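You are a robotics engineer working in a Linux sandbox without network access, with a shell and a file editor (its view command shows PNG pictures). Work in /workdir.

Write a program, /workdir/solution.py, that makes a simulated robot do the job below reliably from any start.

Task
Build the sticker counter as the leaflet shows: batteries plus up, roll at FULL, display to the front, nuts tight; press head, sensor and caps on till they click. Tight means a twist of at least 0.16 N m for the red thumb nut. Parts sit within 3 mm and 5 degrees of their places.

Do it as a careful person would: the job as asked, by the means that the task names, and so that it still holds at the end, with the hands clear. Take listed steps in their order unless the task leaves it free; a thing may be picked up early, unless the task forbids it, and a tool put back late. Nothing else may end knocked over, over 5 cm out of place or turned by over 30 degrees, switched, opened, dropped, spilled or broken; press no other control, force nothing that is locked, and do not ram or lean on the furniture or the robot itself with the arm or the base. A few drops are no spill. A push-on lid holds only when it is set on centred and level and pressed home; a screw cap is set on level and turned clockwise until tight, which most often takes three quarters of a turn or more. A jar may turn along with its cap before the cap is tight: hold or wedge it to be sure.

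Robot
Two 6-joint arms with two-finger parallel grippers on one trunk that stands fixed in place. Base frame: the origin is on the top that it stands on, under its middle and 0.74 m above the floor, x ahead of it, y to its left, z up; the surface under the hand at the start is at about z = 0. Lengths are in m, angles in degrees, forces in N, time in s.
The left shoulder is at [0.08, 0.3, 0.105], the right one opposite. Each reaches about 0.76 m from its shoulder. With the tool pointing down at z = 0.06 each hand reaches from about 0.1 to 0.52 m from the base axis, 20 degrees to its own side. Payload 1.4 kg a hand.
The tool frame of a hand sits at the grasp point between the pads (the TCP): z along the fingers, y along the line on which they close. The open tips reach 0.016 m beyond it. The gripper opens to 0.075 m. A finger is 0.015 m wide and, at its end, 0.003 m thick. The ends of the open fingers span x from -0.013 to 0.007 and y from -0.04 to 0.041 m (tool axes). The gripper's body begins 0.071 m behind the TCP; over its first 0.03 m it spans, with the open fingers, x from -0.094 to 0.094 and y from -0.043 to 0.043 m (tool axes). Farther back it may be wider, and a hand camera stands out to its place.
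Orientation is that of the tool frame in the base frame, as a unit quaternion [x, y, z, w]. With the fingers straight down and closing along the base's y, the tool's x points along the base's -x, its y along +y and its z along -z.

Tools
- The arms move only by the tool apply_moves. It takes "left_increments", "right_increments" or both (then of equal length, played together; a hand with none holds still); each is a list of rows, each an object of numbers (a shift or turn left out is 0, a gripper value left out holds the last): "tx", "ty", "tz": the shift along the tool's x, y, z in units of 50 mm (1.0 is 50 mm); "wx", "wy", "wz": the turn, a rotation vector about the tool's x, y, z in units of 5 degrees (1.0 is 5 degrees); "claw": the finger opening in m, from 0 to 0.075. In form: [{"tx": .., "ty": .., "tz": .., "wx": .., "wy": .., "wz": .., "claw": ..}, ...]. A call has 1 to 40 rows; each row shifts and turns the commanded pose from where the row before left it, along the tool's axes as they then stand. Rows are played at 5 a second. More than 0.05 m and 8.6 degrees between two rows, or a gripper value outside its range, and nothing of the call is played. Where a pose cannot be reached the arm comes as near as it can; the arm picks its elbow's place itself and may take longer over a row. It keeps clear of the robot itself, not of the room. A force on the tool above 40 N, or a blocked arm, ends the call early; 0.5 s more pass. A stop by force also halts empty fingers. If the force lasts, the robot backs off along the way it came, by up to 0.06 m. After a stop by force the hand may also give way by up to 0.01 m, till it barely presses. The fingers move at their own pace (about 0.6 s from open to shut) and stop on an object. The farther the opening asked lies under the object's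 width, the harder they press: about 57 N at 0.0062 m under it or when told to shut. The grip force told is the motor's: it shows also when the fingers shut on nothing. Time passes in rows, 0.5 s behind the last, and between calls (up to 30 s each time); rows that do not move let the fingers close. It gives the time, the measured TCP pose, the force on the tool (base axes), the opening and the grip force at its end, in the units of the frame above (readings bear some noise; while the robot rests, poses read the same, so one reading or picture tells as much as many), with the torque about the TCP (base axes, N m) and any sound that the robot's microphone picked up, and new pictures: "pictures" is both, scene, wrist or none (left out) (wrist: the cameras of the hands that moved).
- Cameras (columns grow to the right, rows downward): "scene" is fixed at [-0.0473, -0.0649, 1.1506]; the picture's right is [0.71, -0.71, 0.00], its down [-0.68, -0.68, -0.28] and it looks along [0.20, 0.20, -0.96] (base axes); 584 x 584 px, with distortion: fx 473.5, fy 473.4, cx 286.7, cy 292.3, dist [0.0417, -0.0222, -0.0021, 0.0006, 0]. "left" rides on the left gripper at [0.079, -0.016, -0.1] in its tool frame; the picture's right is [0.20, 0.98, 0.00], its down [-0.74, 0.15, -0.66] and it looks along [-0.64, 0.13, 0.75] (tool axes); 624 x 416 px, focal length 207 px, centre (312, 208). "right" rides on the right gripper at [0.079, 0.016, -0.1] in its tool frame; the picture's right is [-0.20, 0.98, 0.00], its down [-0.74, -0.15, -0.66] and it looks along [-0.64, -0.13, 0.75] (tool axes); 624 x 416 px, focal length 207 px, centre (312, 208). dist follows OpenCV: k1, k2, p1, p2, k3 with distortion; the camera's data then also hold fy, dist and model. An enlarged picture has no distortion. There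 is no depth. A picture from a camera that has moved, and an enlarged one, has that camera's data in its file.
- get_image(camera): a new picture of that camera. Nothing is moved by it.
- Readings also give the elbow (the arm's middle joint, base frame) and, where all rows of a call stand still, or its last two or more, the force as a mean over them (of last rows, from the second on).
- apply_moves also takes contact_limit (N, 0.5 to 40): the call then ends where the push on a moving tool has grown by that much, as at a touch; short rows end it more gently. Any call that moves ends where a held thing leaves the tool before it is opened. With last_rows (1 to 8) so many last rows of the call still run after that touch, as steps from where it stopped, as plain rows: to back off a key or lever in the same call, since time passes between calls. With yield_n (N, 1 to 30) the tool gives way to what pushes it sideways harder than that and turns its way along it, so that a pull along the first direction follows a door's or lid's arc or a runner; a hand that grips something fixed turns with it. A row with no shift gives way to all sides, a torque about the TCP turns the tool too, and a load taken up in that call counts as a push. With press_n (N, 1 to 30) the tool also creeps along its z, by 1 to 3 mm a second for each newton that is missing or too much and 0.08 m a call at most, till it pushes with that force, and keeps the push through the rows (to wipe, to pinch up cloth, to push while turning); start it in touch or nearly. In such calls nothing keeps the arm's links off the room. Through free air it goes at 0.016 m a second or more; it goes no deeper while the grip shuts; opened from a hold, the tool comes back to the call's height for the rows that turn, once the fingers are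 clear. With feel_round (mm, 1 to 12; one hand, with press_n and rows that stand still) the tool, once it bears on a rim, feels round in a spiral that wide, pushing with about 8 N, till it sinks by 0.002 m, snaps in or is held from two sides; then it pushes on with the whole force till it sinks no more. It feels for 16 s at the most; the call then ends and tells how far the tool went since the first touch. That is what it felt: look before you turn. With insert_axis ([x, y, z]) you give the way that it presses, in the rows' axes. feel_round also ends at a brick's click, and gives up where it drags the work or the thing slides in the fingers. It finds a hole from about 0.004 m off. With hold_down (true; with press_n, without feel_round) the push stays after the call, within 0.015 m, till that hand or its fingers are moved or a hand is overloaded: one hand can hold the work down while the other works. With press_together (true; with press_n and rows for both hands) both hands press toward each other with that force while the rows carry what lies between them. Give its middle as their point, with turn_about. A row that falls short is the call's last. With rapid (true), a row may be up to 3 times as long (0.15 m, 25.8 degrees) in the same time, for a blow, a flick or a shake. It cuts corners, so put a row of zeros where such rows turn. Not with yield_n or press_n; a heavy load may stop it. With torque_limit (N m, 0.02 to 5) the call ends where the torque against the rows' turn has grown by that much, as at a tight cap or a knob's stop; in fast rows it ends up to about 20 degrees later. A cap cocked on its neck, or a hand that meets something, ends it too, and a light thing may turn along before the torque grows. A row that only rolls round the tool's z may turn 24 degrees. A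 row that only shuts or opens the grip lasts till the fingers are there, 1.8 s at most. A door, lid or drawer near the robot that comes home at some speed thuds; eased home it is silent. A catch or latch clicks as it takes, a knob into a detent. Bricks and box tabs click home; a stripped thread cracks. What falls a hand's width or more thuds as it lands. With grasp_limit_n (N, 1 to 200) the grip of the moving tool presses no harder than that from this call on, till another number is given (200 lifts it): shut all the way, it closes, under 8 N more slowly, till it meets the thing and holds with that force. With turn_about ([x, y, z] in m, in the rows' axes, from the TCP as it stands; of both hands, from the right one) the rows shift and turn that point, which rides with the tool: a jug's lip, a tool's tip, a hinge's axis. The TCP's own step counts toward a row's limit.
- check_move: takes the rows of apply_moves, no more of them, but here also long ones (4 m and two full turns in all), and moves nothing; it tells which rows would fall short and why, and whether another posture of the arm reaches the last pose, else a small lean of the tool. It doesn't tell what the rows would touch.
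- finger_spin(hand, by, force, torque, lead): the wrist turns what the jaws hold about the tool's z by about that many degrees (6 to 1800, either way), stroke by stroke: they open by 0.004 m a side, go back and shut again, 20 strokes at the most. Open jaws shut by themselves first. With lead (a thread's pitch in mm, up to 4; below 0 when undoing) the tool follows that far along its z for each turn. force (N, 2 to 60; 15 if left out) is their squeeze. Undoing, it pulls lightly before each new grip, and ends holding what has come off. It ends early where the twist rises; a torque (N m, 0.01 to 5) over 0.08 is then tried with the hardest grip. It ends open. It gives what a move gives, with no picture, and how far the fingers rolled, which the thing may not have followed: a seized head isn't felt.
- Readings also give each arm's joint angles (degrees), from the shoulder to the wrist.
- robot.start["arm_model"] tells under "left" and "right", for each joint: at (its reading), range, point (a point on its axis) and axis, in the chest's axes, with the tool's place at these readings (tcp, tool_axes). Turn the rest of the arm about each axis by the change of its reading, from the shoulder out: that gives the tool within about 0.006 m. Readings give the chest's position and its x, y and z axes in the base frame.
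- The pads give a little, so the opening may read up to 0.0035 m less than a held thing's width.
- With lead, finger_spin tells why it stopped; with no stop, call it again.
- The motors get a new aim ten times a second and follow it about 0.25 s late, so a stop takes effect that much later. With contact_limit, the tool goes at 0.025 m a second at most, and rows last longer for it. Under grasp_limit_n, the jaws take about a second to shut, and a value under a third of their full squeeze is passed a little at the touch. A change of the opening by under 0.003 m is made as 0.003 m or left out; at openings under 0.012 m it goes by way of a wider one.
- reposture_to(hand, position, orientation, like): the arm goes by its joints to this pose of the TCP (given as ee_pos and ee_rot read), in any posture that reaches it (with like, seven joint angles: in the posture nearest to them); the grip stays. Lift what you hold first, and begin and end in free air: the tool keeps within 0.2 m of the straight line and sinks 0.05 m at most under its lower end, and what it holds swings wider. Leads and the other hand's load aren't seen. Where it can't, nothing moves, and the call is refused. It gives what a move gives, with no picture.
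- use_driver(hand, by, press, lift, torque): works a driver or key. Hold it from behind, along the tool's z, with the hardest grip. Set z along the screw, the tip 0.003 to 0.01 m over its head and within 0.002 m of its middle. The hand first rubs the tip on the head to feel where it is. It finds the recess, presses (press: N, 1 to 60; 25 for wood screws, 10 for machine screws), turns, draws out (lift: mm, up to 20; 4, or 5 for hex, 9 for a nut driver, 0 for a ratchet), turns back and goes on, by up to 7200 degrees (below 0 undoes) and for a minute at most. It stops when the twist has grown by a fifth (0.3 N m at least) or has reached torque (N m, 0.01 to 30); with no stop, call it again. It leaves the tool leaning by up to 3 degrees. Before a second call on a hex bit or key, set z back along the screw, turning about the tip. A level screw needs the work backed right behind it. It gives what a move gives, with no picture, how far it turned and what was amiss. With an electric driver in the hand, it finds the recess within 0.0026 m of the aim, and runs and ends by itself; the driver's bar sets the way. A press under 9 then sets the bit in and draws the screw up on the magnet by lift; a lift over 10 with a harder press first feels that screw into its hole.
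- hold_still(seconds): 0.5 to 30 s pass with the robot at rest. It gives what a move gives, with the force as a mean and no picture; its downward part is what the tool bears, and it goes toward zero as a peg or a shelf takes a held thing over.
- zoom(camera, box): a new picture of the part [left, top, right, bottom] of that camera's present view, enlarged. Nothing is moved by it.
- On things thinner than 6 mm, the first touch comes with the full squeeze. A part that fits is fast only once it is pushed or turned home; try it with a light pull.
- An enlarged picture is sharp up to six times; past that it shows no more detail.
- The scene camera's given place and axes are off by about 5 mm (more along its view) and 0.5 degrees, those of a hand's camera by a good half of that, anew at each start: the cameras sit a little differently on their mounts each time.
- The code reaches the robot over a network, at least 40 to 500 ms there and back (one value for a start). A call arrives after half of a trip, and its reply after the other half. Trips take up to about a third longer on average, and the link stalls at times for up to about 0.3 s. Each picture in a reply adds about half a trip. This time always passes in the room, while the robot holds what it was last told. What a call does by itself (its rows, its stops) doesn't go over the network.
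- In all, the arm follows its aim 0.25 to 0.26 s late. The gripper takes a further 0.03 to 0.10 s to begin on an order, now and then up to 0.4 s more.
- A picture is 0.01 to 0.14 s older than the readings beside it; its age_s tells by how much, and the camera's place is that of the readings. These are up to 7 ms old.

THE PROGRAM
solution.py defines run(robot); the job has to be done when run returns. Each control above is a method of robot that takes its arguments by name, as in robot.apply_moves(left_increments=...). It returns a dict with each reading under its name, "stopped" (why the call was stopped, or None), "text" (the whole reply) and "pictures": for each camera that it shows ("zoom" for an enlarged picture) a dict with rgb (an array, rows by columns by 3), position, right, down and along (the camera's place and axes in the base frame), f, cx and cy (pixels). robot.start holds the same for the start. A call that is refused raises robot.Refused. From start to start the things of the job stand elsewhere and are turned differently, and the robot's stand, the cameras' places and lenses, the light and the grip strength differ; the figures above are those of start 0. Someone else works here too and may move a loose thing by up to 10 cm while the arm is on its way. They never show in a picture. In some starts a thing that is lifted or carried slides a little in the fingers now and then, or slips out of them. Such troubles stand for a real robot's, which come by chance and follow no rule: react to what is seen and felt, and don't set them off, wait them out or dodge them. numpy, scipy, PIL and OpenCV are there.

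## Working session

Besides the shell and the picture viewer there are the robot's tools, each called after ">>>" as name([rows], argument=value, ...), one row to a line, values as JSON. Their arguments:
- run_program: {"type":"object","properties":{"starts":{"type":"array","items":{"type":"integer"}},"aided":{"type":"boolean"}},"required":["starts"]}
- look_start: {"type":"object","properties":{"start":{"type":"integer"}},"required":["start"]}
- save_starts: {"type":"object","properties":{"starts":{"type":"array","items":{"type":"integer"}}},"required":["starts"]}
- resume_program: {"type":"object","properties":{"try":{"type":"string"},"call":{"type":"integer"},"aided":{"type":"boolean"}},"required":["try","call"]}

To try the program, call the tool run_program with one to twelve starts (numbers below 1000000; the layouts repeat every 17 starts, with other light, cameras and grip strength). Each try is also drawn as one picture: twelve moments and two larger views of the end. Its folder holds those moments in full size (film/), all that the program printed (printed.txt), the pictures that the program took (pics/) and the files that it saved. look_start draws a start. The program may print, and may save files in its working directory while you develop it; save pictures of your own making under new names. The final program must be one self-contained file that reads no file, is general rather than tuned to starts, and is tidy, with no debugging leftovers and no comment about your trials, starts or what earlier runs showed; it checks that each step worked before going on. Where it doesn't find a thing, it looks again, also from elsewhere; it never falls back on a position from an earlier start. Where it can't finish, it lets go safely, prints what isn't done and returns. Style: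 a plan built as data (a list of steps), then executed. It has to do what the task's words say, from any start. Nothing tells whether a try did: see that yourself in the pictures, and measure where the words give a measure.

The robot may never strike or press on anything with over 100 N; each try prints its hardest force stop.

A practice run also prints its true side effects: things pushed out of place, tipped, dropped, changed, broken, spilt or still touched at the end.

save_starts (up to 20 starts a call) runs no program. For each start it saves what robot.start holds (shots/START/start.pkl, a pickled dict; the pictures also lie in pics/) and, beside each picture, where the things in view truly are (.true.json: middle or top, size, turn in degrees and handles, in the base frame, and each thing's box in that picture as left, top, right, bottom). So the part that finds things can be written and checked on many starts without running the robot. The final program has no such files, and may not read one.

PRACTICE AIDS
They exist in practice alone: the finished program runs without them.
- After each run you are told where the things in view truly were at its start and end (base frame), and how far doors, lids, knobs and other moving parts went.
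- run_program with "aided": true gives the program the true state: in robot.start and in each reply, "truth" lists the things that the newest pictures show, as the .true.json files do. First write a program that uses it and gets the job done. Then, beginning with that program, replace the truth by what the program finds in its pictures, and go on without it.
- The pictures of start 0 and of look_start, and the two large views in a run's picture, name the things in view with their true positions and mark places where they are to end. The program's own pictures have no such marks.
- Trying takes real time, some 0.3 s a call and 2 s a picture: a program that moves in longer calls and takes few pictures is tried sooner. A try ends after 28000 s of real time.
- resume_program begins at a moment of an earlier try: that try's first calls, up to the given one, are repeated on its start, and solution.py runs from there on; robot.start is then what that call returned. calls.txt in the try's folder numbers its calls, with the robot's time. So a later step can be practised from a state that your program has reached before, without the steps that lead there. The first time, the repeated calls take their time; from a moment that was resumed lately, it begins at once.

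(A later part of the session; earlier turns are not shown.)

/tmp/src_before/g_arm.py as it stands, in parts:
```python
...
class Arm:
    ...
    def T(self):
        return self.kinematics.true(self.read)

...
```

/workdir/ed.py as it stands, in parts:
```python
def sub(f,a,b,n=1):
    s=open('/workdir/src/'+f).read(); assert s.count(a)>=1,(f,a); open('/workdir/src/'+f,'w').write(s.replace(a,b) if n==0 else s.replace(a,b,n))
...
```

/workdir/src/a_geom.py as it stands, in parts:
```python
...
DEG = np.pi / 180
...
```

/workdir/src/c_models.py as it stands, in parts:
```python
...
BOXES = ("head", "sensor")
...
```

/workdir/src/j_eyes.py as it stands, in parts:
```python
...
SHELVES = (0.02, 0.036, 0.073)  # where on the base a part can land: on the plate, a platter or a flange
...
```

```bash
cd /workdir && cat src/j_eyes.py
```

```text
# ---------------------------------------------------------------- looking round

# Where the left hand looks from (x, y, z in m, heading and lean in degrees); the right one mirrors it.
LOOKS = [(0.26, 0.30, 0.16, 75, 0), (0.245, 0.31, 0.15, 110, 0), (0.30, 0.30, 0.155, 20, 0), (0.40, 0.29, 0.16, 15, 15),
         (0.38, 0.17, 0.155, -15, 15), (0.27, 0.24, 0.16, -35, 0), (0.26, 0.07, 0.16, -55, 8), (0.22, 0.20, 0.16, -95, 0)]
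FIND_ORDER = ("platter", "flange", "roll", "head", "sensor", "nut", "battery", "core", "bush", "cap", "roller")
LIKELY, SURE = 0.33, 0.62  # scores of a part seen from afar
SHELVES = (0.02, 0.036, 0.073)  # where on the base a part can land: on the plate, a platter or a flange


def display_evidence(head, view):
    """Above 0 if the view shows the head's display on its -y face, below 0 if on the other."""
    eye = put(inv(head.T), view.T[:3, 3])
    side = np.sign(eye[1])
    tones = []
    for low, high in ((42, 54), (8, 28)):
        X = put(head.T, grid(np.linspace(-17, 17, 12), [15.5 * side], np.linspace(low, high, 5)) * MM)
        X = X[view.shows(X)]
        if len(X) < 25:
            return 0.0
        colour = np.log(view.sample(view.project(X)[None])[0] + 4)
        tones.append(np.median(colour[:, 1] - colour[:, 2]))
    sight = eye - [0, 0.0155 * side, 0.048]
    pixels = 0.02 * view.f / norm(sight) * abs(unit(sight)[1])
    note('   display', view.arm.side, side, '%.2f px %.0f' % (tones[0] - tones[1], pixels))
    return -side * np.clip((tones[0] - tones[1] - 0.1) / 0.08, -1, 1) * np.clip((pixels - 4) / 10, 0, 2)


class Eyes:
    """Moves the hands about and keeps the world up to date with what their cameras see."""

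    def __init__(self, robot):
        self.arms = [Arm(robot, side) for side in SIDE]
        self.world = World()
        self.leads, self.mistaken, self.last_seen = {}, [], {}
        self.upset = False  # whether the part that is sought may have fallen over

    def travel(self, arm, goal, width=None):
        """Takes a hand to a pose; the other one first gets out of the way."""
        other = next(a for a in self.arms if a is not arm)
        for mover, idle, to, claw in ((other, arm, look_pose(other.side, *PARK), 0.0), (arm, other, goal, width)):
            if mover is arm or norm(mover.T[:3, 3] - to[:3, 3]) > 0.03:
                joints = route(self.world, mover, to, claw or 0.0, idle.T)
                mover.way_in = to[:3, 3]
                if not mover.follow(joints, 0.025 if mover.load else 0.04, claw=claw):
                    raise Setback(f"the {mover.side} arm was stopped on its way")

    def picture(self, arm, around=None):
        view = arm.picture(around)
        view.white = table_colour(view, self.world.screens(), arm.white)
        return view

    def sweep(self):
        """Whole views of the empty hands from all the lookouts that are clear."""
        views = []
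        for arm, look in itertools.product(self.arms, LOOKS):
            T = look_pose(arm.side, *look)
            if arm.load is None and can_stand(self.world, arm, T, 0.012):
                self.travel(arm, T, 0.0)
                views.append(self.picture(arm))
        return views

    def find_mounts(self):
        """Measures where each camera sits on its hand."""
        for arm in self.arms:
            best = (0, arm.kinematics.mount)
            for look in (LOOKS[2], LOOKS[5], LOOKS[0], LOOKS[7]):
                self.travel(arm, look_pose(arm.side, *look), 0.075)
                view = arm.picture(put(arm.T, grid([0.0], [-0.056, 0.056], [-0.03, 0.025])))
                view.screens = []
                best = max(best, (fit_mount(arm.kinematics, view, arm.width), arm.kinematics.mount), key=lambda b: b[0])
                note('   mount', arm.side, '%.2f' % best[0], (arm.kinematics.mount - arm.kinematics.told_mount)[:3, 3] / MM)
                if best[0] > 0.8:
                    break
            arm.kinematics.mount = best[1]

    def calibrate(self, views):
        """Finds the base, and with it as the landmark how the arms' readings err."""
        guess = guess_base(views)
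        near = [view for view in views if len(outline(BASE, guess, view).X) > 60]
        ways = [(T, [search_base(view, T) for view in near]) for T in (guess, guess @ upright(0, 0, 0, np.pi))]
        T, fits = max(ways, key=lambda way: sum(fit.support * fit.count for fit in way[1]))
        base = Thing("base", T)
        for _ in range(3):
            sightings = [sighting(view.arm.kinematics, view, base, fit, spread(0.1, 0.2))
                         for view, fit in zip(near, fits) if fit.support > 0.5 and fit.count > 50]
            if len({s.kinematics for s in sightings}) < 2:
                raise Setback("the base was not seen with both hands")
            adjust(sightings, 8)
            for view in views:
                view.T = view.arm.kinematics.camera(view)
            near, fits = views, [fit_edges(BASE, base.T, [view], spread(2, 10), (8, 4, 2, 1)) for view in views]
        note('   base', base.T[:2, 3] / MM, heading(base.T) / DEG, ''.join(s.kinematics.side[0] for s in sightings))
        self.world.base = base
        for arm in self.arms:
            own = [view for view in views if view.arm is arm]
            arm.white = np.median([table_colour(view, self.world.screens()) for view in own], 0)
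            for view in own:
                view.white = table_colour(view, self.world.screens(), arm.white)

    def survey(self):
        """Measures the arms and finds the base and the parts."""
        self.world, self.mistaken = World(), []
        self.find_mounts()
        views = self.sweep()
        self.calibrate(views)
        self.world.learn(views)
        if self.take_stock(views, FIND_ORDER, 10):
            self.world.clutter = self.world.unexplained() & ~self.world.bare

    def find_base(self):
        """Looks all round for a base that has been moved."""
        world, views = self.world, self.sweep()
        guess = guess_base(views)
        fits = [fit_edges(world.assembly(), T, views, spread([0.3, 0.3, 4], [20, 20, 2]), (16, 8, 4, 2, 1))
                for T in (world.base.T, guess, guess @ upright(0, 0, 0, np.pi))]
        fit = max(fits, key=lambda fit: fit.support)
        note('   find base', [round(f.support, 2) for f in fits], fit.T[:3, 3] / MM, heading(fit.T) / DEG)
        if fit.support < 0.3:
            raise Setback("the base was not found")
        world.move_base(fit.T)
        world.learn(views)
        world.chart()

    def missing(self, kinds):
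        return [kind for kind in kinds for _ in range(KINDS[kind].count - sum(p.kind == kind for p in self.world.parts))]

    def chance(self, level):
        """A map of how likely a part that is not known yet rests at a level."""
        world = self.world
        chance = (reach_to(MAP) < 0.7) & (MAP[..., 0] > 0) & ~world.clutter & ~world.footprints(0.003, level + 0.004)
        return chance * (opened(world.footprints(0.002, level - 0.002), 0.012) if level
                         else np.where(grown(~world.broad, 0.005), 1, 0.3))

    def detect(self, kinds, views, newest, place=None):
        """Adds the missing parts that the newest views suggest, or that are near a place, if all the views bear it out."""
        world, falls = self.world, 3 * self.upset
        for kind, wanted in Counter(self.missing(kinds)).items():
            guesses = self.leads.pop(kind, [])
            if place is not None:
                guesses.append(appraise(kind, rests(kind, place, 10, falls), newest[-1:], world.screens(), 0.03))
            for level in (0.0, *SHELVES)[:4 if self.upset else 1]:
                chance = self.chance(level)
                for tipped in (False, True)[:1 + self.upset] if newest and chance.any() else ():
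                    for k, spot in enumerate(proposals(kind, newest, world.unexplained(), chance, level, tipped)):
                        sure = [middle_of(kind, guess.T) for guess in guesses if guess.score > SURE]
                        if k > 2 * wanted and len(sure) >= wanted:
                            break
                        if all(norm((spot - middle)[:2]) > (KINDS[kind].radius + 10) * MM for middle in sure):
                            guesses.append(appraise(kind, rests(kind, spot, 10, falls * tipped)[tipped:], views, world.screens()))
            for guess in sorted((guess for guess in guesses if guess.score > LIKELY), key=lambda guess: -guess.score):
                middle = middle_of(kind, guess.T)
                if kind not in self.missing(kinds):
                    self.leads.setdefault(kind, []).append(guess)
                elif world.admits(kind, guess.T) and not any(kind == k and norm(middle - p) < 0.018 for k, p in self.mistaken):
                    world.parts.append(Thing(kind, guess.T, guess.score * (0.5 if self.upset else 1)))
                    note('   found', kind, middle / MM, guess.T[:3, 2], '%.2f' % guess.score)
        world.chart()

    def look_at(self, place, radius, along=None):
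        """A whole and an enlarged view of a place from near by; none if no hand gets there."""
        arm, T = viewpoint(self.world, self.arms, place, radius / 2, along)
        note('   look at', place / MM, arm and arm.side)
        if arm is None:
            return []
        self.travel(arm, T, 0.0)
        views = [self.picture(arm), self.picture(arm, place + radius * grid(*[[-0.8, 0.8]] * 3))]
        self.world.learn(views[:1])
        return views

    def inspect(self, part):
        """Takes a close look at a doubtful part, at a fallen one from two sides, and forgets it if it isn't there."""
        world, kind, middle = self.world, part.kind, middle_of(part.kind, part.T)
        views, T, along, fallen = [], part.T, None, self.upset or not stands(part.T)
        for _ in range(1 + fallen):
            views += self.look_at(middle_of(kind, T), max(part.radius, part.height / 3) + 0.035, along)
            place = np.r_[middle_of(kind, T)[:2], round(underside(kind, T), 3)]
            ways = [[T], *rests(kind, place, 10, 5 * fallen)]
            score, support, T = appraise(kind, ways, views[1::2], world.screens([part]), 0.015)
            note('   inspect', kind, middle / MM, '%.2f -> %.2f sup %.2f' % (part.score, score, support), (middle_of(kind, T) - middle) / MM, T[:3, 2])
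            for view in views[-1:]: dev.show(view, [(part.model, T)])
            there = (score > 0.4 and support > 0.5) if fallen else (score > 0.5 or (score > 0.2 and support > 0.5))
            if not there:
                break
            along = unit(np.cross(UP, middle - views[0].T[:3, 3]))
        world.parts.remove(part)
        if there and world.admits(kind, T):
            part.T, part.score = T, 1.0
            world.parts.append(part)
            if fallen and kind not in TUBES + DISCS:
                self.find_ends(part, views[1::2])
        else:
            self.mistaken.append((kind, middle))
        return views

    def take_stock(self, views, kinds, looks):
        """Finds the parts of some kinds in the views and, if need be, by so many more looks at what is unexplained or unseen."""
        world, newest, place = self.world, views, None
        untried = (reach_to(MAP) < 0.66) & (reach_to(MAP) > 0.08) & (MAP[..., 0] > 0.05)
        self.leads = {}
        world.chart()
        while looks >= 0:
            self.detect(kinds, views, newest, place)
            doubtful = [part for part in world.loose() if part.score < SURE]
            newest, place = [view for part in doubtful for view in self.inspect(part)], None
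            views, looks = views + newest, looks - (0.5 if doubtful else 1)
            if not self.missing(kinds):
                break
            if not doubtful and looks >= 0:
                while not newest and untried.any():
                    unseen = (0.1 + (~world.bare & grown(world.bare, 0.025))) * (1.02 - world.seen) ** 2
                    unseen *= np.where(world.broad, 0.1, 1)
                    interest = (cv2.GaussianBlur(0.1 * unseen, (0, 0), 0.015 / CELL)
                                + cv2.GaussianBlur(np.float32(world.unexplained()), (0, 0), 0.005 / CELL) * (0.8 - reach_to(MAP)))
                    place = MAP[np.unravel_index((interest * untried).argmax(), interest.shape)]
                    untried &= norm(MAP - place) > 0.05
                    newest = self.look_at(place + 0.02 * UP, 0.07)
                views, looks = views + newest, looks if newest else -1
        world.chart()
        world.confirm()
        for head in world.loose("head") if "head" in kinds else ():
            self.find_display(head, views)
        return not self.missing(kinds)

    def search(self, kind):
        """Looks for a part that has gone astray: round the place where it was last, then everywhere."""
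        self.world.start_afresh()
        self.mistaken = []
        views = [view for along in (None, *np.eye(3)[:2]) if kind in self.last_seen
                 for view in self.look_at(self.last_seen[kind] * [1, 1, 0] + 0.02 * UP, 0.11, along)]
        if not (views and self.take_stock(views, [kind], 1)):
            more, self.upset = self.sweep(), kind in self.last_seen
            self.world.learn(more)
            self.take_stock(views + more, [kind], 10)

    def find_ends(self, part, views):
        """Turns the frame of a part that has fallen so that its ends are the right way round."""
        others = self.world.screens([part])
        evidence = sum(end_evidence(part.kind, part.T, view, others) for view in views)
        if abs(evidence) < 0.15:
            along = None if abs(part.T[2, 2]) > 0.5 else part.T[:3, 2]
            for view in self.look_at(middle_of(part.kind, part.T), max(half_size(part.kind)) + 0.02, along)[1:]:
                evidence += end_evidence(part.kind, part.T, view, others)
        if evidence < -0.05 * part.T[2, 2]:
            part.T = overturned(part.kind, part.T)

    def find_display(self, head, views):
        """Turns the frame of a standing head so that its display is on the -y face."""
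        if not stands(head.T):
            return
        evidence = sum(display_evidence(head, view) for view in views)
        if abs(evidence) < 1:
            evidence += sum(display_evidence(head, view) for view in self.look_at(put(head.T, UP * 0.04), 0.05, head.T[:3, 1]))
        if evidence < 0:
            head.T = head.T @ upright(0, 0, 0, np.pi)
        note('   head', head.T[:2, 3] / MM, heading(head.T) / DEG, 'evidence %.1f' % evidence)
```

```bash
cd /workdir && cat src/f_detect.py; cat t.py; cat ed.py; cat mk.sh
```

```text
# ---------------------------------------------------------------- finding things by colour

# Ranges of log red/green, log blue/green and log green, each less that of the table.
COLOURS = {
    "table": ((-0.025, 0.03), (-0.04, 0.02), (-0.5, 0.3)),
    "orange": ((0.4, 0.8), (-1.1, -0.3), (-1.0, -0.1)),
    "brown": ((0.13, 0.27), (-0.38, -0.14), (-1.2, -0.1)),
    "red": ((0.5, 1.2), (-0.15, 0.1), (-1.5, -0.5)),
    "gold": ((0.05, 0.4), (-1.3, -0.35), (-1.1, 0.5)),
    "yellow": ((0.05, 0.22), (-2.2, -0.45), (-1.1, 0.3)),
    "green": ((-0.9, -0.2), (-0.45, -0.12), (-1.3, -0.3)),
    "blue": ((-0.7, -0.25), (0.3, 0.8), (-1.3, -0.2)),
    "clear": ((-0.13, -0.06), (0.07, 0.14), (-0.45, 0.05)),
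    "cream": ((-0.03, 0.02), (-0.16, -0.075), (-0.15, 0.4)),
    "paper": ((-0.03, 0.07), (-0.35, -0.075), (-0.9, 0.4)),
    "print": ((-0.9, -0.12), (-0.3, 0.2), (-0.9, -0.1)),
    "white": ((-0.15, -0.015), (0.045, 0.2), (0.12, 0.7)),
    "shade": ((-0.06, 0.02), (-0.05, 0.09), (-0.6, 0.3)),
    "grey": ((-0.08, -0.02), (0.085, 0.16), (-0.45, 0.25)),
    "side": ((-0.07, 0.02), (-0.03, 0.15), (-0.85, 0.22)),
    "display": ((-0.14, -0.03), (-0.35, -0.08), (-1.0, 0.0)),
    "black": ((-0.1, 0.06), (-0.05, 0.2), (-2.5, -0.8)),
    "hole": ((-3, 3), (-3, 3), (-4, -0.85)),
    "bore": ((-0.15, 0.1), (-0.1, 0.15), (-4, -0.1)),
}
SHARES = {"print": 0.3, "hole": 0.7, "bore": 0.6, "white": 0.85, "gold": 0.85, "display": 0.55}
# What stuffs look like on a fallen part: where they face up, and elsewhere.
FALLEN = {"white": ("white", "shade"), "shade": ("white", "shade"), "grey": ("grey", "side"), "side": ("grey", "side"),
          "cream": ("paper", "paper")}
KEY_COLOURS = {"battery": ("green", 17), "sensor": ("yellow", 27), "head": ("grey", 62), "bush": ("gold", 8),
               "platter": ("orange", 2), "roll": ("cream", 34), "core": ("brown", 25), "flange": ("blue", 10),
               "nut": ("red", 8), "roller": ("white", 36), "cap": ("black", 7)}
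CELL = 2.5 * MM
MAP_X, MAP_Y = np.arange(-0.06, 0.8, CELL), np.arange(-0.9, 0.9, CELL)
MAP = grid(MAP_X, MAP_Y, [0.0]).reshape(len(MAP_X), len(MAP_Y), 3)


def table_colour(view, things, white=None):
    """The log colour of the table in a view; white is what it mostly is for this camera."""
    uv = grid(np.arange(8.0, view.size[0], 12), np.arange(8.0, view.size[1], 12))
    X, log = view.on_level(uv, 0), np.log(view.sample(uv[None])[0] + 4)
    ok = (norm(X - view.T[:3, 3]) < 0.45) & view.shows(X, things)
    if white is None:
        return np.median(log[ok], 0)
    ok &= (np.ptp(log - white, axis=1) < 0.06) & (abs(log - white)[:, 1] < 0.6)
    return white + (np.percentile((log - white)[ok, 1], 55) if ok.sum() > 30 else 0)


def in_range(log, stuff, softness=1.0):
    """How much (0 to 1) log colours look like the stuff."""
    tones = np.stack([log[..., 0] - log[..., 1], log[..., 2] - log[..., 1], log[..., 1]], -1)
    low, high = np.array(COLOURS[stuff], np.float32).T
    nearest = tones.clip(low, high)
    excess = (tones - nearest) / (softness * (0.2 * abs(nearest) + np.float32([0.012, 0.012, 0.05])).clip(None, 0.15))
    return np.exp(-(excess**2).sum(-1))


def likeness(view, stuff, uv=None):
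    """How much each pixel (or those at uv) looks like the stuff, in the light that the table shows near it."""
    if "log" not in view.memo:
        log = np.log(cv2.GaussianBlur(np.float32(view.rgb), (0, 0), 0.6) + 4) - np.float32(view.white)
        coarse, light = cv2.resize(log, None, fx=0.125, fy=0.125, interpolation=cv2.INTER_AREA), 0
        for softness in (1.5, 1.0):
            table = in_range(coarse - light, "table", softness)[..., None]
            sums = cv2.GaussianBlur(np.dstack([coarse * table, table]), (0, 0), 0.018 * view.f)
            light = sums[..., :3] / (sums[..., 3:] + 0.05)
        view.memo["log"] = np.int16(4000 * (log - cv2.resize(light, tuple(view.size))))
    return in_range((np.float32(view.memo["log"]) if uv is None else view.sample(uv, view.memo["log"])) / 4000, stuff)


def slopes(view, uv=None):
    """The gradients of the three log colours in each pixel, or at uv."""
    if "slopes" not in view.memo:
        blur = max(1, view.f / 400)
        log = cv2.GaussianBlur(np.log(np.float32(view.rgb) + 20), (0, 0), blur) * blur / 8
        both = np.stack([cv2.Sobel(log, -1, 1, 0), cv2.Sobel(log, -1, 0, 1)], -1).reshape(*log.shape[:2], 6)
        view.memo["slopes"] = np.uint8((128.5 + 400 * both).clip(0, 255))
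    return ((np.float32(view.memo["slopes"]) if uv is None else view.sample(uv, view.memo["slopes"])) - 128) / 400


def hand_free(view):
    """A picture that is 1 where no screen is in the way."""
    if "free" not in view.memo:
        uv = grid(np.arange(0.0, view.size[0], 4), np.arange(0.0, view.size[1], 4)) + 1.5
        free = view.shows(put(view.T, np.c_[(uv - view.middle) / view.f, np.ones(len(uv))] * 0.3))
        view.memo["free"] = cv2.erode(np.float32(free.reshape(-1, (view.size[1] + 3) // 4).T), np.ones((3, 3)))
    return cv2.resize(view.memo["free"], tuple(view.size), interpolation=cv2.INTER_NEAREST)


def ground(view, seeds):
    """A picture that is 1 on the table: smooth, of its colour, and of one piece with that at the points seeds."""
    table, edge = likeness(view, "table"), (slopes(view) ** 2).sum(2) > 3 * 0.018**2
    n, labels = cv2.connectedComponents(cv2.erode(np.uint8((table > 0.4) & ~edge), None), connectivity=4)
    uv = view.project(seeds[view.shows(seeds)]).astype(int)
    keep = (np.bincount(labels[uv[:, 1], uv[:, 0]], minlength=n) > 20) & (np.arange(n) > 0)
    return cv2.dilate(np.uint8(keep[labels]), np.ones((7, 7))) * table


def level_maps(view, image, z):
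    """A picture laid on the level z of the map, and the weight of its view there."""
    C = inv(view.T)[:3] @ [[0, CELL, MAP_X[0]], [CELL, 0, MAP_Y[0]], [0, 0, z], [0, 0, 1]]
    H = np.array([[view.f, 0, view.middle[0]], [0, view.f, view.middle[1]], [0, 0, 1]]) @ C
    like, free = (cv2.warpPerspective(image, H, (len(MAP_Y), len(MAP_X)), flags=cv2.WARP_INVERSE_MAP | cv2.INTER_LINEAR)
                  for image in (image, hand_free(view)))
    ahead = C[2, 0] * np.arange(len(MAP_Y)) + C[2, 1] * np.arange(len(MAP_X))[:, None] + C[2, 2] > 0.02
    steep = 1 + ((MAP_X[:, None] - view.T[0, 3]) ** 2 + (MAP_Y - view.T[1, 3]) ** 2) / 0.25**2
    return like, (free * ahead / steep**2).astype(np.float32)


def consensus(views, stuff, z):
    maps = [level_maps(view, likeness(view, stuff), z) for view in views]
    return sum(like * weight for like, weight in maps) / (sum(weight for _, weight in maps) + 0.01)


def disc(radius):
    n = 2 * int(radius / CELL) + 1
    return cv2.getStructuringElement(cv2.MORPH_ELLIPSE, (n, n))


def grown(mask, radius):
    return cv2.dilate(np.uint8(mask), disc(radius)) > 0


def opened(mask, radius):
    """What of a map a disc fits into."""
    return cv2.morphologyEx(np.uint8(mask), cv2.MORPH_OPEN, disc(radius)) > 0


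def cell_of(X):
    index = np.round((np.asarray(X)[..., :2] - [MAP_X[0], MAP_Y[0]]) / CELL).astype(int)
    return index[..., 0].clip(0, len(MAP_X) - 1), index[..., 1].clip(0, len(MAP_Y) - 1)


def fixtures(bare):
    """A map of what is broad and long: walls, the leaflet, racks and the like."""
    _, labels, boxes, _ = cv2.connectedComponentsWithStats(np.uint8(opened(~bare, 0.016)))
    return (labels > 0) & (boxes[:, 2:4].max(1) * CELL > 0.15)[labels]


Match = namedtuple("Match", "score edges shown")


def match(kind, T, shifts, view, others=()):
    """How well (0 to 1) a view shows a part at T moved by each shift, in all and by its edges; and how much of it shows."""
    model, eye = KINDS[kind].model, put(inv(T), view.T[:3, 3])
    patches = [patch for piece in model for patch in piece.skin(eye, max(1.8, KINDS[kind].radius / 6) * MM)]
    stuffs, X = np.concatenate([[stuff] * len(X) for stuff, X in patches]), np.concatenate([X for _, X in patches])
    if T[2, 2] < 0.5:
        top = (X @ T[2, :3] > (X @ T[2, :3]).max() - 1.5 * MM) & (T[2, 2] > -0.5)
        stuffs = np.array([FALLEN.get(stuff, (stuff, stuff))[1 - lit] for stuff, lit in zip(stuffs, top)])
    facing = ~hidden(model, eye, X)
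    shown = facing & view.shows(put(T, X), others)
    line = outline(model, T, view, 4, others)
    rim = view.on_level(line.uv + line.normal * max(2.5, 3 * MM * view.f / norm(eye)), put(T, line.X)[:, 2:])
    rim = rim[~hidden(model, eye, put(inv(T), rim)) & view.shows(rim, others)]
    scores = [np.ones(len(shifts)) * shown.any()]
    for stuff in np.unique(stuffs[shown]):
        uv = view.project(put(T, X[shown & (stuffs == stuff)]) + shifts[:, None])
        if uv.shape[1] > 2:
            scores.append(np.minimum(likeness(view, stuff, uv).mean(1) / SHARES.get(stuff, 0.95), 1))
    if len(rim) > 2:
        beyond = likeness(view, KEY_COLOURS[kind][0], view.project(rim + shifts[:, None]))
        scores.append(np.minimum((1 - beyond.mean(1)) / 0.95, 1))
    edges = np.ones(len(shifts))
    if len(line.X) > 2:
        slope = slopes(view, view.project(put(T, line.X) + shifts[:, None])).reshape(len(shifts), -1, 3, 2)
        edges = 0.25 + 0.75 * np.tanh(norm((slope * line.normal[:, None]).sum(-1)) / 0.06).mean(1)
    return Match((np.prod(scores, 0) * edges) ** 0.5, edges, shown.sum() / max(facing.sum(), 1))


Seen = namedtuple("Seen", "score weight fit view")


def square(span, step):
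    ticks = np.linspace(-span, span, 2 * int(span / step) + 1)
    return grid(ticks, ticks, [0.0])


def fit_part(kind, T, view, prior, reaches, others=(), spacing=4):
    """Refines the pose T of a part in one view.  A round part keeps its spin, though a close view has to meet a nut's flutes."""
    def fit(start, prior):
        return fit_edges(KINDS[kind].model, start, [view], prior, reaches, others, spacing)

    if kind != "nut" or not view.enlarged:
        return fit(T, prior + spread([99, 99, 99 if kind in BOXES else 0.01], 99))
    prior = prior - 0.99 * np.outer(prior[2], prior[2]) / prior[2, 2]
    best = max((fit(T @ upright(0, 0, 0, spin * DEG), prior) for spin in (0, 10, -10)), key=lambda fit: fit.support)
    return best._replace(T=best.T @ upright(0, 0, 0, -heading(inv(T) @ best.T)))


def observe(kind, T, view, span, others=()):
    """Looks in one view for a part that rests within span of T."""
    shifts, close = square(span, max(1.2 * MM, span / 12)), view.enlarged
    found = match(kind, T, shifts, view, others)
    starts = [shifts[(merit - 0.02 * norm(shifts) / span).argmax()] for merit in found[:1 + close]]
    starts, middle = np.unique(starts, axis=0), middle_of(kind, T)
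    if close:
        starts = [by + depth * unit(view.T[:3, 3] - middle) for depth in (0, 6 * MM, -4 * MM) for by in starts]
    turns = np.array([0, -8, 8, -16, 16] if close and (kind in BOXES or abs(T[2, 2]) < 0.5) else [0]) * DEG
    A = adjoint(pose(T[:3, :3]) @ pose(None, -UP * half_size(kind)[2]))
    tilt = 6 if propped(kind, T) else 0.5
    prior = A.T @ spread([tilt, tilt, 6], [3, 3, 3 if close else 1.5]) @ A
    fit = Fit(T, prior, -1, 0)
    for turn in turns:
        if fit.support < 0.6:
            fit = max([fit] + [fit_part(kind, pose(rot(UP * turn), middle + by) @ shifted(T, -middle), view, prior,
                                        (4, 2, 1) if close else (1, 1), others, 3) for by in starts], key=lambda fit: fit.support)
    colour = max(found.score.max(), match(kind, fit.T, np.zeros((1, 3)), view, others).score[0])
    pixels = view.f * MM / norm(T[:3, 3] - view.T[:3, 3])
    return Seen(colour * min(1, fit.support / 0.65), found.shown * min(pixels, 3) ** 2, fit, view)


def best_pose(kind, tries, views, span, others=()):
    """Of the poses tries and their shifts, the one at which the colours of a part fit the views best, and how well (0 to 1)."""
    shifts = square(span, max(2.5 * MM, KINDS[kind].radius / 8 * MM, span / 8))

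    def fit(T):
        found = [match(kind, T, shifts, view, others) for view in views]
        score = sum(f.score * f.shown for f in found)
        return score.max(), score.max() / (sum(f.shown for f in found) + 0.01), shifted(T, shifts[score.argmax()])

    fits = {k: fit(tries[k]) for k in range(0, len(tries), 3)}
    for k in sorted(fits, key=lambda k: -fits[k][0])[:2 * (len(tries) > 1)]:
        fits.update({k + by: fit(tries[(k + by) % len(tries)]) for by in (-1, 1)})
    return max(fits.values(), key=lambda f: f[0])[1:]


Guess = namedtuple("Guess", "score support T")


def appraise(kind, ways, views, others, span=0.008):
    """How well (0 to 1) the best views show a part that rests in one of some ways, in all and by its edges, and its pose."""
    best, middle = Guess(0.0, 0.0, ways[0][0]), middle_of(kind, ways[0][0])
    views = sorted((v for v in views if v.shows(middle[None], others)[0]), key=lambda v: norm(middle - v.T[:3, 3]) / v.f)[:5]
    if not views:
        return best
    starts = [(1, ways[0][0])]
    if sum(map(len, ways)) > 1:
        starts = sorted((best_pose(kind, tries, views[:3], max(span, 0.016), others) for tries in ways), key=lambda s: -s[0])
        span = 0.008
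    for colour, T in starts:
        if colour < max(0.2, 0.6 * starts[0][0]):
            break
        seen = [observe(kind, T, view, max(span, 0.3 * KINDS[kind].radius * MM), others) for view in views]
        weights = np.array([s.weight * s.score for s in seen]) + 1e-9
        middle = weights**2 @ [middle_of(kind, s.fit.T) for s in seen] / (weights**2).sum()
        fit, place = seen[weights.argmax()].fit, np.r_[middle[:2], round(underside(kind, T), 3)]
        guess = Guess(weights.sum() / (sum(s.weight for s in seen) + 0.03) * (0.9 if propped(kind, T) else 1), fit.support,
                      resting(kind, fit.T[:3, :3], place) if propped(kind, T) else settled(kind, fit.T, place))
        best = max(best, guess, key=lambda guess: guess.score)
    return best


def blots(votes, kind, chance, count):
    """The likeliest places at which a map of votes has a blot of the size of a part."""
    radius, places = KINDS[kind].radius * MM, []
    near, wide = (cv2.GaussianBlur(votes, (0, 0), blur / CELL) for blur in (0.6 * min(radius, 0.03), 2 * radius))
    votes = chance * (near - wide)
    while len(places) < count and votes.max() > 0.01:
        i, j = np.unravel_index(votes.argmax(), votes.shape)
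        places.append(MAP[i, j])
        cv2.circle(votes, (int(j), int(i)), int((1.5 * radius + 0.008) / CELL), 0, -1)
    return places


def proposals(kind, views, unexplained, chance, level, tipped):
    """Places on a level at which the views agree on the key colour of a kind, or something unknown stands."""
    stuff, z = KEY_COLOURS[kind]
    votes = consensus(views, stuff, level + (1.4 * half_size(kind)[1] if tipped else z * MM))
    coloured = blots(votes, kind, chance, 2 if level or tipped else 16)
    unknown = blots(np.float32(unexplained), kind, chance, 0 if level else 2 if tipped else 10)
    return [place + level * UP for place in coloured[:7] + unknown + coloured[7:]]


def end_evidence(kind, T, view, others):
    """Above 0 if a close view shows the ends of a part as the pose T has them, below 0 if the other way round."""
    seen = [observe(kind, way, view, 4 * MM, others) for way in (T, overturned(kind, T))]
    if kind in HOLLOW:
        T, half = seen[0].fit.T, half_size(kind)
        sight = unit(put(inv(T), view.T[:3, 3]) - half[2] * UP)[2]
        ring = np.clip(circle(16) * (1 + (kind in BOXES)), -1, 1) * half
        inner, outer = (np.median(view.sample(view.project(put(T, share * ring + 2 * half[2] * UP * (sight > 0)))[None])) + 4
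                        for share in HOLLOW[kind])
        note('   hollow %.0f %.0f sight %.1f' % (inner, outer, sight))
        return sight * np.clip(2 * (inner / outer - 0.75), -0.5, 0.5) * (abs(sight) > 0.3)
    this, other = (s.score / min(1, s.fit.support / 0.65 + 1e-6) * max(s.fit.support - 0.33, 0.01) * s.fit.count for s in seen)
    note('   ends %.1f %.1f' % (this, other))
    return (this - other) / (this + other + 1)
import sys,time
import lib
from lib import *
N=[]
lib.note=lambda *a:N.append(a)
for s in sys.argv[1:]:
    d='runs/025_start'+s
    old=state(d+'/state00.pkl');N.clear()
    r=Replay(d,old.calls);job=Job(r);t=time.process_time()
    try: job.survey();end='ok'
    except Replay.End as e: end='END %s'%e
    print(s,end[:8],r.i,old.calls,'cpu %.0f'%(time.process_time()-t),len(job.world.parts),[a[-1] for a in N if 'found' in a[0] and a[1]=='nut'],[l.split()[-1] for l in open(d+'/notes.txt') if 'found nut' in l][:2],[a[3] for a in N if 'inspect' in a[0] and a[1]=='nut'],flush=True)
def sub(f,a,b,n=1):
    s=open('/workdir/src/'+f).read(); assert s.count(a)>=1,(f,a); open('/workdir/src/'+f,'w').write(s.replace(a,b) if n==0 else s.replace(a,b,n))
def cut(f,a,b,new):
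    """replaces from the start of a up to (not including) b; b None: to the end"""
    s=open('/workdir/src/'+f).read(); i=s.index(a); j=len(s) if b is None else s.index(b,i+1); open('/workdir/src/'+f,'w').write(s[:i]+new+s[j:])
#!/bin/bash
# mk.sh [LAST [STATE]]: development build
cd /workdir; cat src/[a-y]_*.py rec.py > solution.py
echo "dev.LAST = ${1:-20}" >> solution.py
[ -n "$2" ] && echo "dev.STATE = '$2'" >> solution.py
python3 -c "import ast;ast.parse(open('solution.py').read())"
```

```bash
cd /workdir && python3 - <<'E'
from ed import *
sub('f_detect.py','"green": ((-0.9, -0.2), (-0.45, -0.12), (-1.3, -0.3)),','"green": ((-0.9, -0.08), (-0.45, -0.11), (-1.3, -0.25)),')
sub('j_eyes.py','SHELVES = (0.02, 0.036, 0.073)  # where on the base a part can land: on the plate, a platter or a flange','SHELVES = (0.02, 0.036, 0.073, 0.004)  # where a part can land: on the plate, a platter or flange in place, or a loose one')
sub('j_eyes.py','for level in (0.0, *SHELVES)[:4 if self.upset else 1]:','for level in (0.0, *SHELVES) if self.upset else (0.0,):')
sub('f_detect.py','''    turns = np.array([0, -8, 8, -16, 16] if close and (kind in BOXES or abs(T[2, 2]) < 0.5) else [0]) * DEG
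''','''    turns = [0, -8, 8, -16, 16] if close and (kind in BOXES or abs(T[2, 2]) < 0.5) else [0]
    turns = np.array(turns + [90, 80, 100] * (len(turns) > 1 and kind not in BOXES)) * DEG
''')
E
grep -n "SHELVES" src/*.py; cat x3.py; cat lib.py; cat src/h_world.py | sed -n 1,200p
```

```text
src/j_eyes.py:9:SHELVES = (0.02, 0.036, 0.073, 0.004)  # where a part can land: on the plate, a platter or flange in place, or a loose one
src/j_eyes.py:143:            for level in (0.0, *SHELVES) if self.upset else (0.0,):
# drops every part once, at a random moment of its first carry
CHAINS = [[0, 1, 2, 3, 17], [4, 6, 8, 10, 5, 9], [14, 17, 15, 18, 12], [3, 2, 12, 17, 14]]
_dice = None; _armed = [False]
_follow = Arm.follow
def follow(self, joints, step, **options):
    if self.load is None or not _armed[0]: return _follow(self, joints, step, **options)
    _armed[0] = False
    aims, poses = [self.aim], forward(self.side, joints)
    for T, after in itertools.zip_longest(poses, poses[1:]):
        if after is None or len(line(aims[-1], after, step)) > 1: aims += line(aims[-1], T, step)
    n = int(_dice.integers(2, len(aims)))
    aims = aims[:n + 3]
    rows = [dict(zip(ROW_NAMES, (untwist(inv(a) @ b) / ROW_UNITS).tolist())) for a, b in zip(aims, aims[1:])][:40]
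    rows[max(0, len(rows) - 3)]['claw'] = min(.075, self.width + .012)
    self.take(self.call('apply_moves', **{self.side + '_increments': rows})); self.aim = self.read
    self.stopped = 'left the tool'
    raise Setback('DROPPED')
Arm.follow = follow
def _run(robot):
    global _dice
    h = int(sum(robot.start['left_ee_pos'] + robot.start['right_ee_pos']) * 1e4 + .5); _dice = np.random.default_rng(h)
    job = Job(robot); job.survey(); dev.save(job, 0); failed = []

    for k in CHAINS[h % 4]:
        step = PLAN[k]
        if k == 9: step = step._replace(seat=32, gates=(100,))
        if k == 12: step = step._replace(gates=(100,))
        note(step.name.upper()); _armed[0] = True
        if k == 9: PLAN_.append(step)
        if not job.persist(step): failed.append(step.name); job.leave()
        if len(_LOG) > 800: break
    job.leave(); dev.save(job, 20); print('FAILED', failed) if failed else print('ALL OK')
PLAN_ = PLAN
Job.tighten = lambda self, step: None
# loads the parts in src/ into one namespace for offline work
import glob as _g
from dev import *
class dev:
    show=staticmethod(lambda *a:0);setback=staticmethod(lambda *a:0)
def note(*a):
    if 'heard' not in str(a[0]): print(*[('%.3g' % x) if isinstance(x, float) else x for x in a])
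for _f in sorted(_g.glob('/workdir/src/[a-y]_*.py')): exec(compile(open(_f).read(),_f,'exec'))
from mont import mont
def draw(view,model,T,sc=1,col=(255,0,0),im=None,px=4,others=()):
    im=cv2.resize(view.rgb.astype(np.uint8),None,fx=sc,fy=sc,interpolation=cv2.INTER_CUBIC) if im is None else im
    for u in outline(model,T,view,px,others).uv: cv2.circle(im,tuple(np.round(((u+.5)*sc-.5)*16).astype(int)),10,col,-1,cv2.LINE_AA,4)
    return im
import gzip
def state(path):
    class U(pickle.Unpickler):
        def persistent_load(s,name): return None if name=='robot' else globals()[name]
    job=U(gzip.open(path,'rb')).load()
    for k,v in dict(upset=False,subject=None).items(): job.__dict__.setdefault(k,v)
    job.world.__dict__.setdefault('awkward',[]);job.world.__dict__.setdefault('clutter',job.world.bare&False);job.__dict__.setdefault('last_seen',{})
    for k in ('broad','top'): job.world.__dict__.setdefault(k,None)
    job.world.__dict__.setdefault('empty',job.world.bare.copy())
    for a in job.arms: a.__dict__.setdefault('shut',False);a.__dict__.setdefault('way_in',a.read[:3,3])
    for p in job.world.parts: p.clicked=False;p.model=KINDS[p.kind].model
    return job
def views_of(d,job,first=0):
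    """call number -> view, as the program had it"""
    st,log=load(d,False);A={a.side:a for a in job.arms};V={}
    for a in job.arms: a.take(st)
    for i,(n,kw,r) in enumerate(log):
        if isinstance(r,str): continue
        if 'left_ee_pos' in r:
            for a in job.arms: a.take(r)
        if n in('zoom','get_image') and kw['camera'] in A and i+1>=first:
            a=A[kw['camera']];p=list(r['pictures'].values())[0];v=View(dict(p,rgb=rd(p['file'])));v.arm=a;v.read=a.read;v.T=a.kinematics.camera(v);v.screens=[(hand_screen(a.width),inv(a.kinematics.mount))];v.enlarged=n=='zoom';v.tool=v.T@inv(a.kinematics.mount);v.width=a.width
            V[i+1]=v
    return V,log
def up(im): return np.ascontiguousarray(im[::-1,::-1])
U6=np.repeat([DEG,MM],3)

def cases(pattern,tag):
    """recorded close-range measurements, with the world as it was"""
    for d in sorted(glob.glob('/workdir/runs/'+pattern)):
        job=state(d+'/state00.pkl');A={a.side:a for a in job.arms};w=job.world
        for c in pickle.load(open(d+'/close.pkl','rb')):
            if c['tag']!=tag: continue
            w.base.T=c['base'];w.parts=[]
            for kind,T,seat,grip in c['parts']: p=Thing(kind,T);p.seat=seat;p.grip=grip;w.parts.append(p)
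            c['part']=w.parts[c['subject']] if c['subject'] is not None else None
            def make(x):
                a=A[x['side']];v=View(dict(x['pic'],rgb=rd('/workdir/'+x['pic']['file'])));v.arm=a;a.read=v.read=x['read'];a.width=x['width'];v.T=a.kinematics.camera(v)
                v.screens=[(hand_screen(a.width),inv(a.kinematics.mount))];v.enlarged=v.f>230;v.white=table_colour(v,w.screens(),a.white);return v
            c['id']='%s:%d'%(d.split('start')[1],c['views'][-1]['call']);c['get']=lambda c=c:[make(x) for x in c['views']]
            yield c,job
_state=state
def state(path):
    job=_state(path);w=job.world;w.base.model=BASE;job.__dict__.setdefault('leads',{})
    for p in w.parts: p.model=KINDS[p.kind].model
    return job

# ---------------------------------------------------------------- what is known of the table

LEVELS = np.arange(0, 0.42, 0.01)
FAR = 0.04  # distances beyond this are all the same
OWN_GROUND = (MAP[..., 0] < 0.14) & (abs(MAP[..., 1]) < 0.42)


class Thing:
    """The base or a part.  While held it has a grip (its pose in the tool), once fitted a seat (on the base)."""

    def __init__(self, kind, T, score=1.0):
        self.kind, self.T, self.score = kind, T, score
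        self.grip = self.stance = self.width = self.seat = None
        self.clicked = False
        self.model = BASE if kind == "base" else KINDS[kind].model
        self.radius, self.height = (0.16, 0.1) if kind == "base" else (KINDS[kind].radius * MM, KINDS[kind].height * MM)

    def box(self, margin):
        """The corners of a box around it."""
        r = self.radius + margin
        return put(self.T, grid([-r, r], [-r, r], [0, self.height]))

    def points(self):
        """Points all over it, in its own frame."""
        ticks = np.linspace(-self.radius, self.radius, 3 + 2 * int(self.radius / 0.008))
        X = grid(ticks, ticks, np.linspace(0, self.height, 4))
        return X[distance_to(self.model, X) < 2 * MM]


def distance_to(model, X):
    return np.min([piece.distance(X) for piece in model if piece.planes is not None], 0)


class World:
    """The base and the parts, and maps of the table.

    bare: where it bears nothing but things of the kit; clutter: where small things of other kinds stand;
    roof: how high anything but the kit can reach;
    seen and empty: how well it was seen lately, and where nothing at all stood on it then.
    """

    def __init__(self):
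        self.base, self.parts = None, []
        self.awkward = []  # poses of the tool in which a grasp failed
        self.bare, self.clutter = np.zeros((2, *MAP.shape[:2]), bool)
        self.roof = np.full(self.bare.shape, LEVELS[-1], np.float32)
        self.broad = self.top = self.room = self.seen = self.empty = None
        self.start_afresh()

    def start_afresh(self):
        self.seen, self.empty = np.zeros(self.bare.shape, np.float32), np.zeros(self.bare.shape, bool)

    def things(self, but=()):
        return [t for t in [self.base, *self.parts] if t is not None and t.grip is None and t not in but]

    def screens(self, but=()):
        return [(t.model, t.T) for t in self.things(but)]

    def loose(self, kind=None):
        return [t for t in self.parts if t.seat is None and t.grip is None and kind in (None, t.kind)]

    def assembly(self):
        """The model of the base with all that is fitted to it."""
        return BASE + [Shifted(piece, part.seat[:3, 3]) for part in self.parts if part.seat is not None for piece in part.model]

    def move_base(self, T):
        self.base.T = upright(*T[:2, 3], 0, heading(T))
        for part in self.parts:
            if part.seat is not None:
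                part.T = self.base.T @ part.seat

    def footprints(self, margin, z=0.003):
        """A map of where the known things are at the height z."""
        X, taken = MAP + z * UP, np.zeros(self.bare.shape, bool)
        for thing in self.things():
            near = cv2.circle(np.uint8(0 * taken), np.ravel(cell_of(thing.T[:3, 3]))[::-1].tolist(),
                              int((thing.radius + thing.height + margin) / CELL), 1, -1) > 0
            taken[near] |= distance_to(thing.model, put(inv(thing.T), X[near])) < margin
        return taken

    def admits(self, kind, T):
        """Whether a part can rest at T: on something, in nothing, and not where a fitted one of its kind is seen."""
        middle, level = middle_of(kind, T), underside(kind, T)
        under = np.r_[middle[:2], level - 0.002] + circle(8) * 0.005
        borne = level < 0.01 or (np.min([distance_to(model, put(inv(P), under)) for model, P in self.screens()], 0) < 0.003).all()
        room = min(distance_to(model, put(inv(P), middle)) for model, P in [(STAND, np.eye(4)), *self.screens()])
        twin = any(part.kind == kind and part.seat is not None and norm(middle_of(kind, part.T) - middle) < part.radius + 0.02
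                   for part in self.parts)
        return borne and room > 0.002 and not twin and not self.clutter[cell_of(middle)]

    def in_sight(self, eye):
        """Points of the table that are surely not hidden from an eye by anything but the kit."""
        X = square(0.25, 0.006) + eye * [1, 1, 0]
        sure = reach_to(X) < 0.39
        if self.top is not None:
            rays = X[:, None] + (eye - X)[:, None] * np.linspace(0, 0.6, 10)[:, None]
            sure |= (self.top[cell_of(rays)] <= rays[..., 2]).all(1) & opened(self.bare, 0.02)[cell_of(X)]
        return X[sure]

    def learn(self, views):
        """Notes where the views show bare table; the air that they see it through is empty."""
        for view in views:
            like, weight = level_maps(view, ground(view, self.in_sight(view.T[:3, 3])), 0)
            through = (cv2.blur(like, (3, 3)) > 0.6) & (weight > 0.03)
            self.bare, self.empty, self.seen = self.bare | through, self.empty | through, np.maximum(self.seen, weight)
            through = cv2.erode(np.uint8(through), disc(CELL))
            foot = (view.T[1::-1, 3] - [MAP_Y[0], MAP_X[0]]) / CELL
            for z in LEVELS[LEVELS < 0.6 * view.T[2, 3]]:
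                k = 1 - z / view.T[2, 3]
                free = cv2.warpAffine(through, np.c_[k * np.eye(2), (1 - k) * foot], self.bare.shape[::-1]) > 0
                self.roof[free] = np.minimum(self.roof[free], z)

    def chart(self):
        """Works out how far each point is from what is not of the kit.  Broad things may rise steeply away from the robot."""
        free = self.bare | self.footprints(0.012) | OWN_GROUND
        self.broad = fixtures(free)
        odd = opened(~(free | self.footprints(0.03)), 0.005)
        depth = np.ones(odd.shape) * self.broad
        for i in range(1, len(MAP_X)):
            depth[i] = self.broad[i] * (depth[i - 1] + CELL)
        self.top = np.minimum(self.roof, np.where(self.broad, 0.025 + 1.9 * depth, 0.065 * odd))
        sideways = [cv2.distanceTransform(np.uint8(self.top[::2, ::2] <= z), cv2.DIST_L2, 5).clip(0, 99) * 2 * CELL - CELL
                    for z in LEVELS]
        self.room = np.array([np.min([np.hypot(sideways[j].clip(0, FAR), max(LEVELS[k] - LEVELS[j] - 0.005, 0))
                                      for j in range(max(k - 4, 0), k + 1)], 0) for k in range(len(LEVELS))], np.float32)

    def confirm(self):
        """Takes the ground under and behind the known things as bare."""
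        self.bare |= self.footprints(0.012) | (self.footprints(0.03) & ~self.broad)

    def unexplained(self):
        """A map of where something stood lately that is neither a known thing nor a fixture."""
        stand = OWN_GROUND & ((MAP[..., 0] < 0.06) | (distance_to(STAND, MAP) < 0.015) | (reach_to(MAP) < 0.075))
        known = self.empty | self.broad | grown(self.clutter, 0.005) | stand | self.footprints(0.012)
        return opened(~known & (self.seen > 0.05), 0.003)

    def clearance(self, X, but=(), more=()):
        """How far the points X are from the room, the robot's stand, the things and more (model, pose) pairs."""
        shape, X = X.shape[:-1], X.reshape(-1, 3)
        x, y, z = X.T.copy()
        if self.room is None:
            gap = np.minimum(z - 0.1, FAR)
        else:
            index = [z / LEVELS[1], (x - MAP_X[0]) / (2 * CELL), (y - MAP_Y[0]) / (2 * CELL)]
            gap = map_coordinates(self.room, index, order=1, mode="nearest").astype(float)
        for model, T in [(STAND, np.eye(4)), *self.screens(but), *more]:
            reach = reach_of(model) + FAR
            near = np.flatnonzero((abs(x - T[0, 3]) < reach) & (abs(y - T[1, 3]) < reach) & (z < T[2, 3] + reach))
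            if len(near):
                gap[near] = np.minimum(gap[near], distance_to(model, put(inv(T), X[near])))
        return gap.reshape(shape)
```

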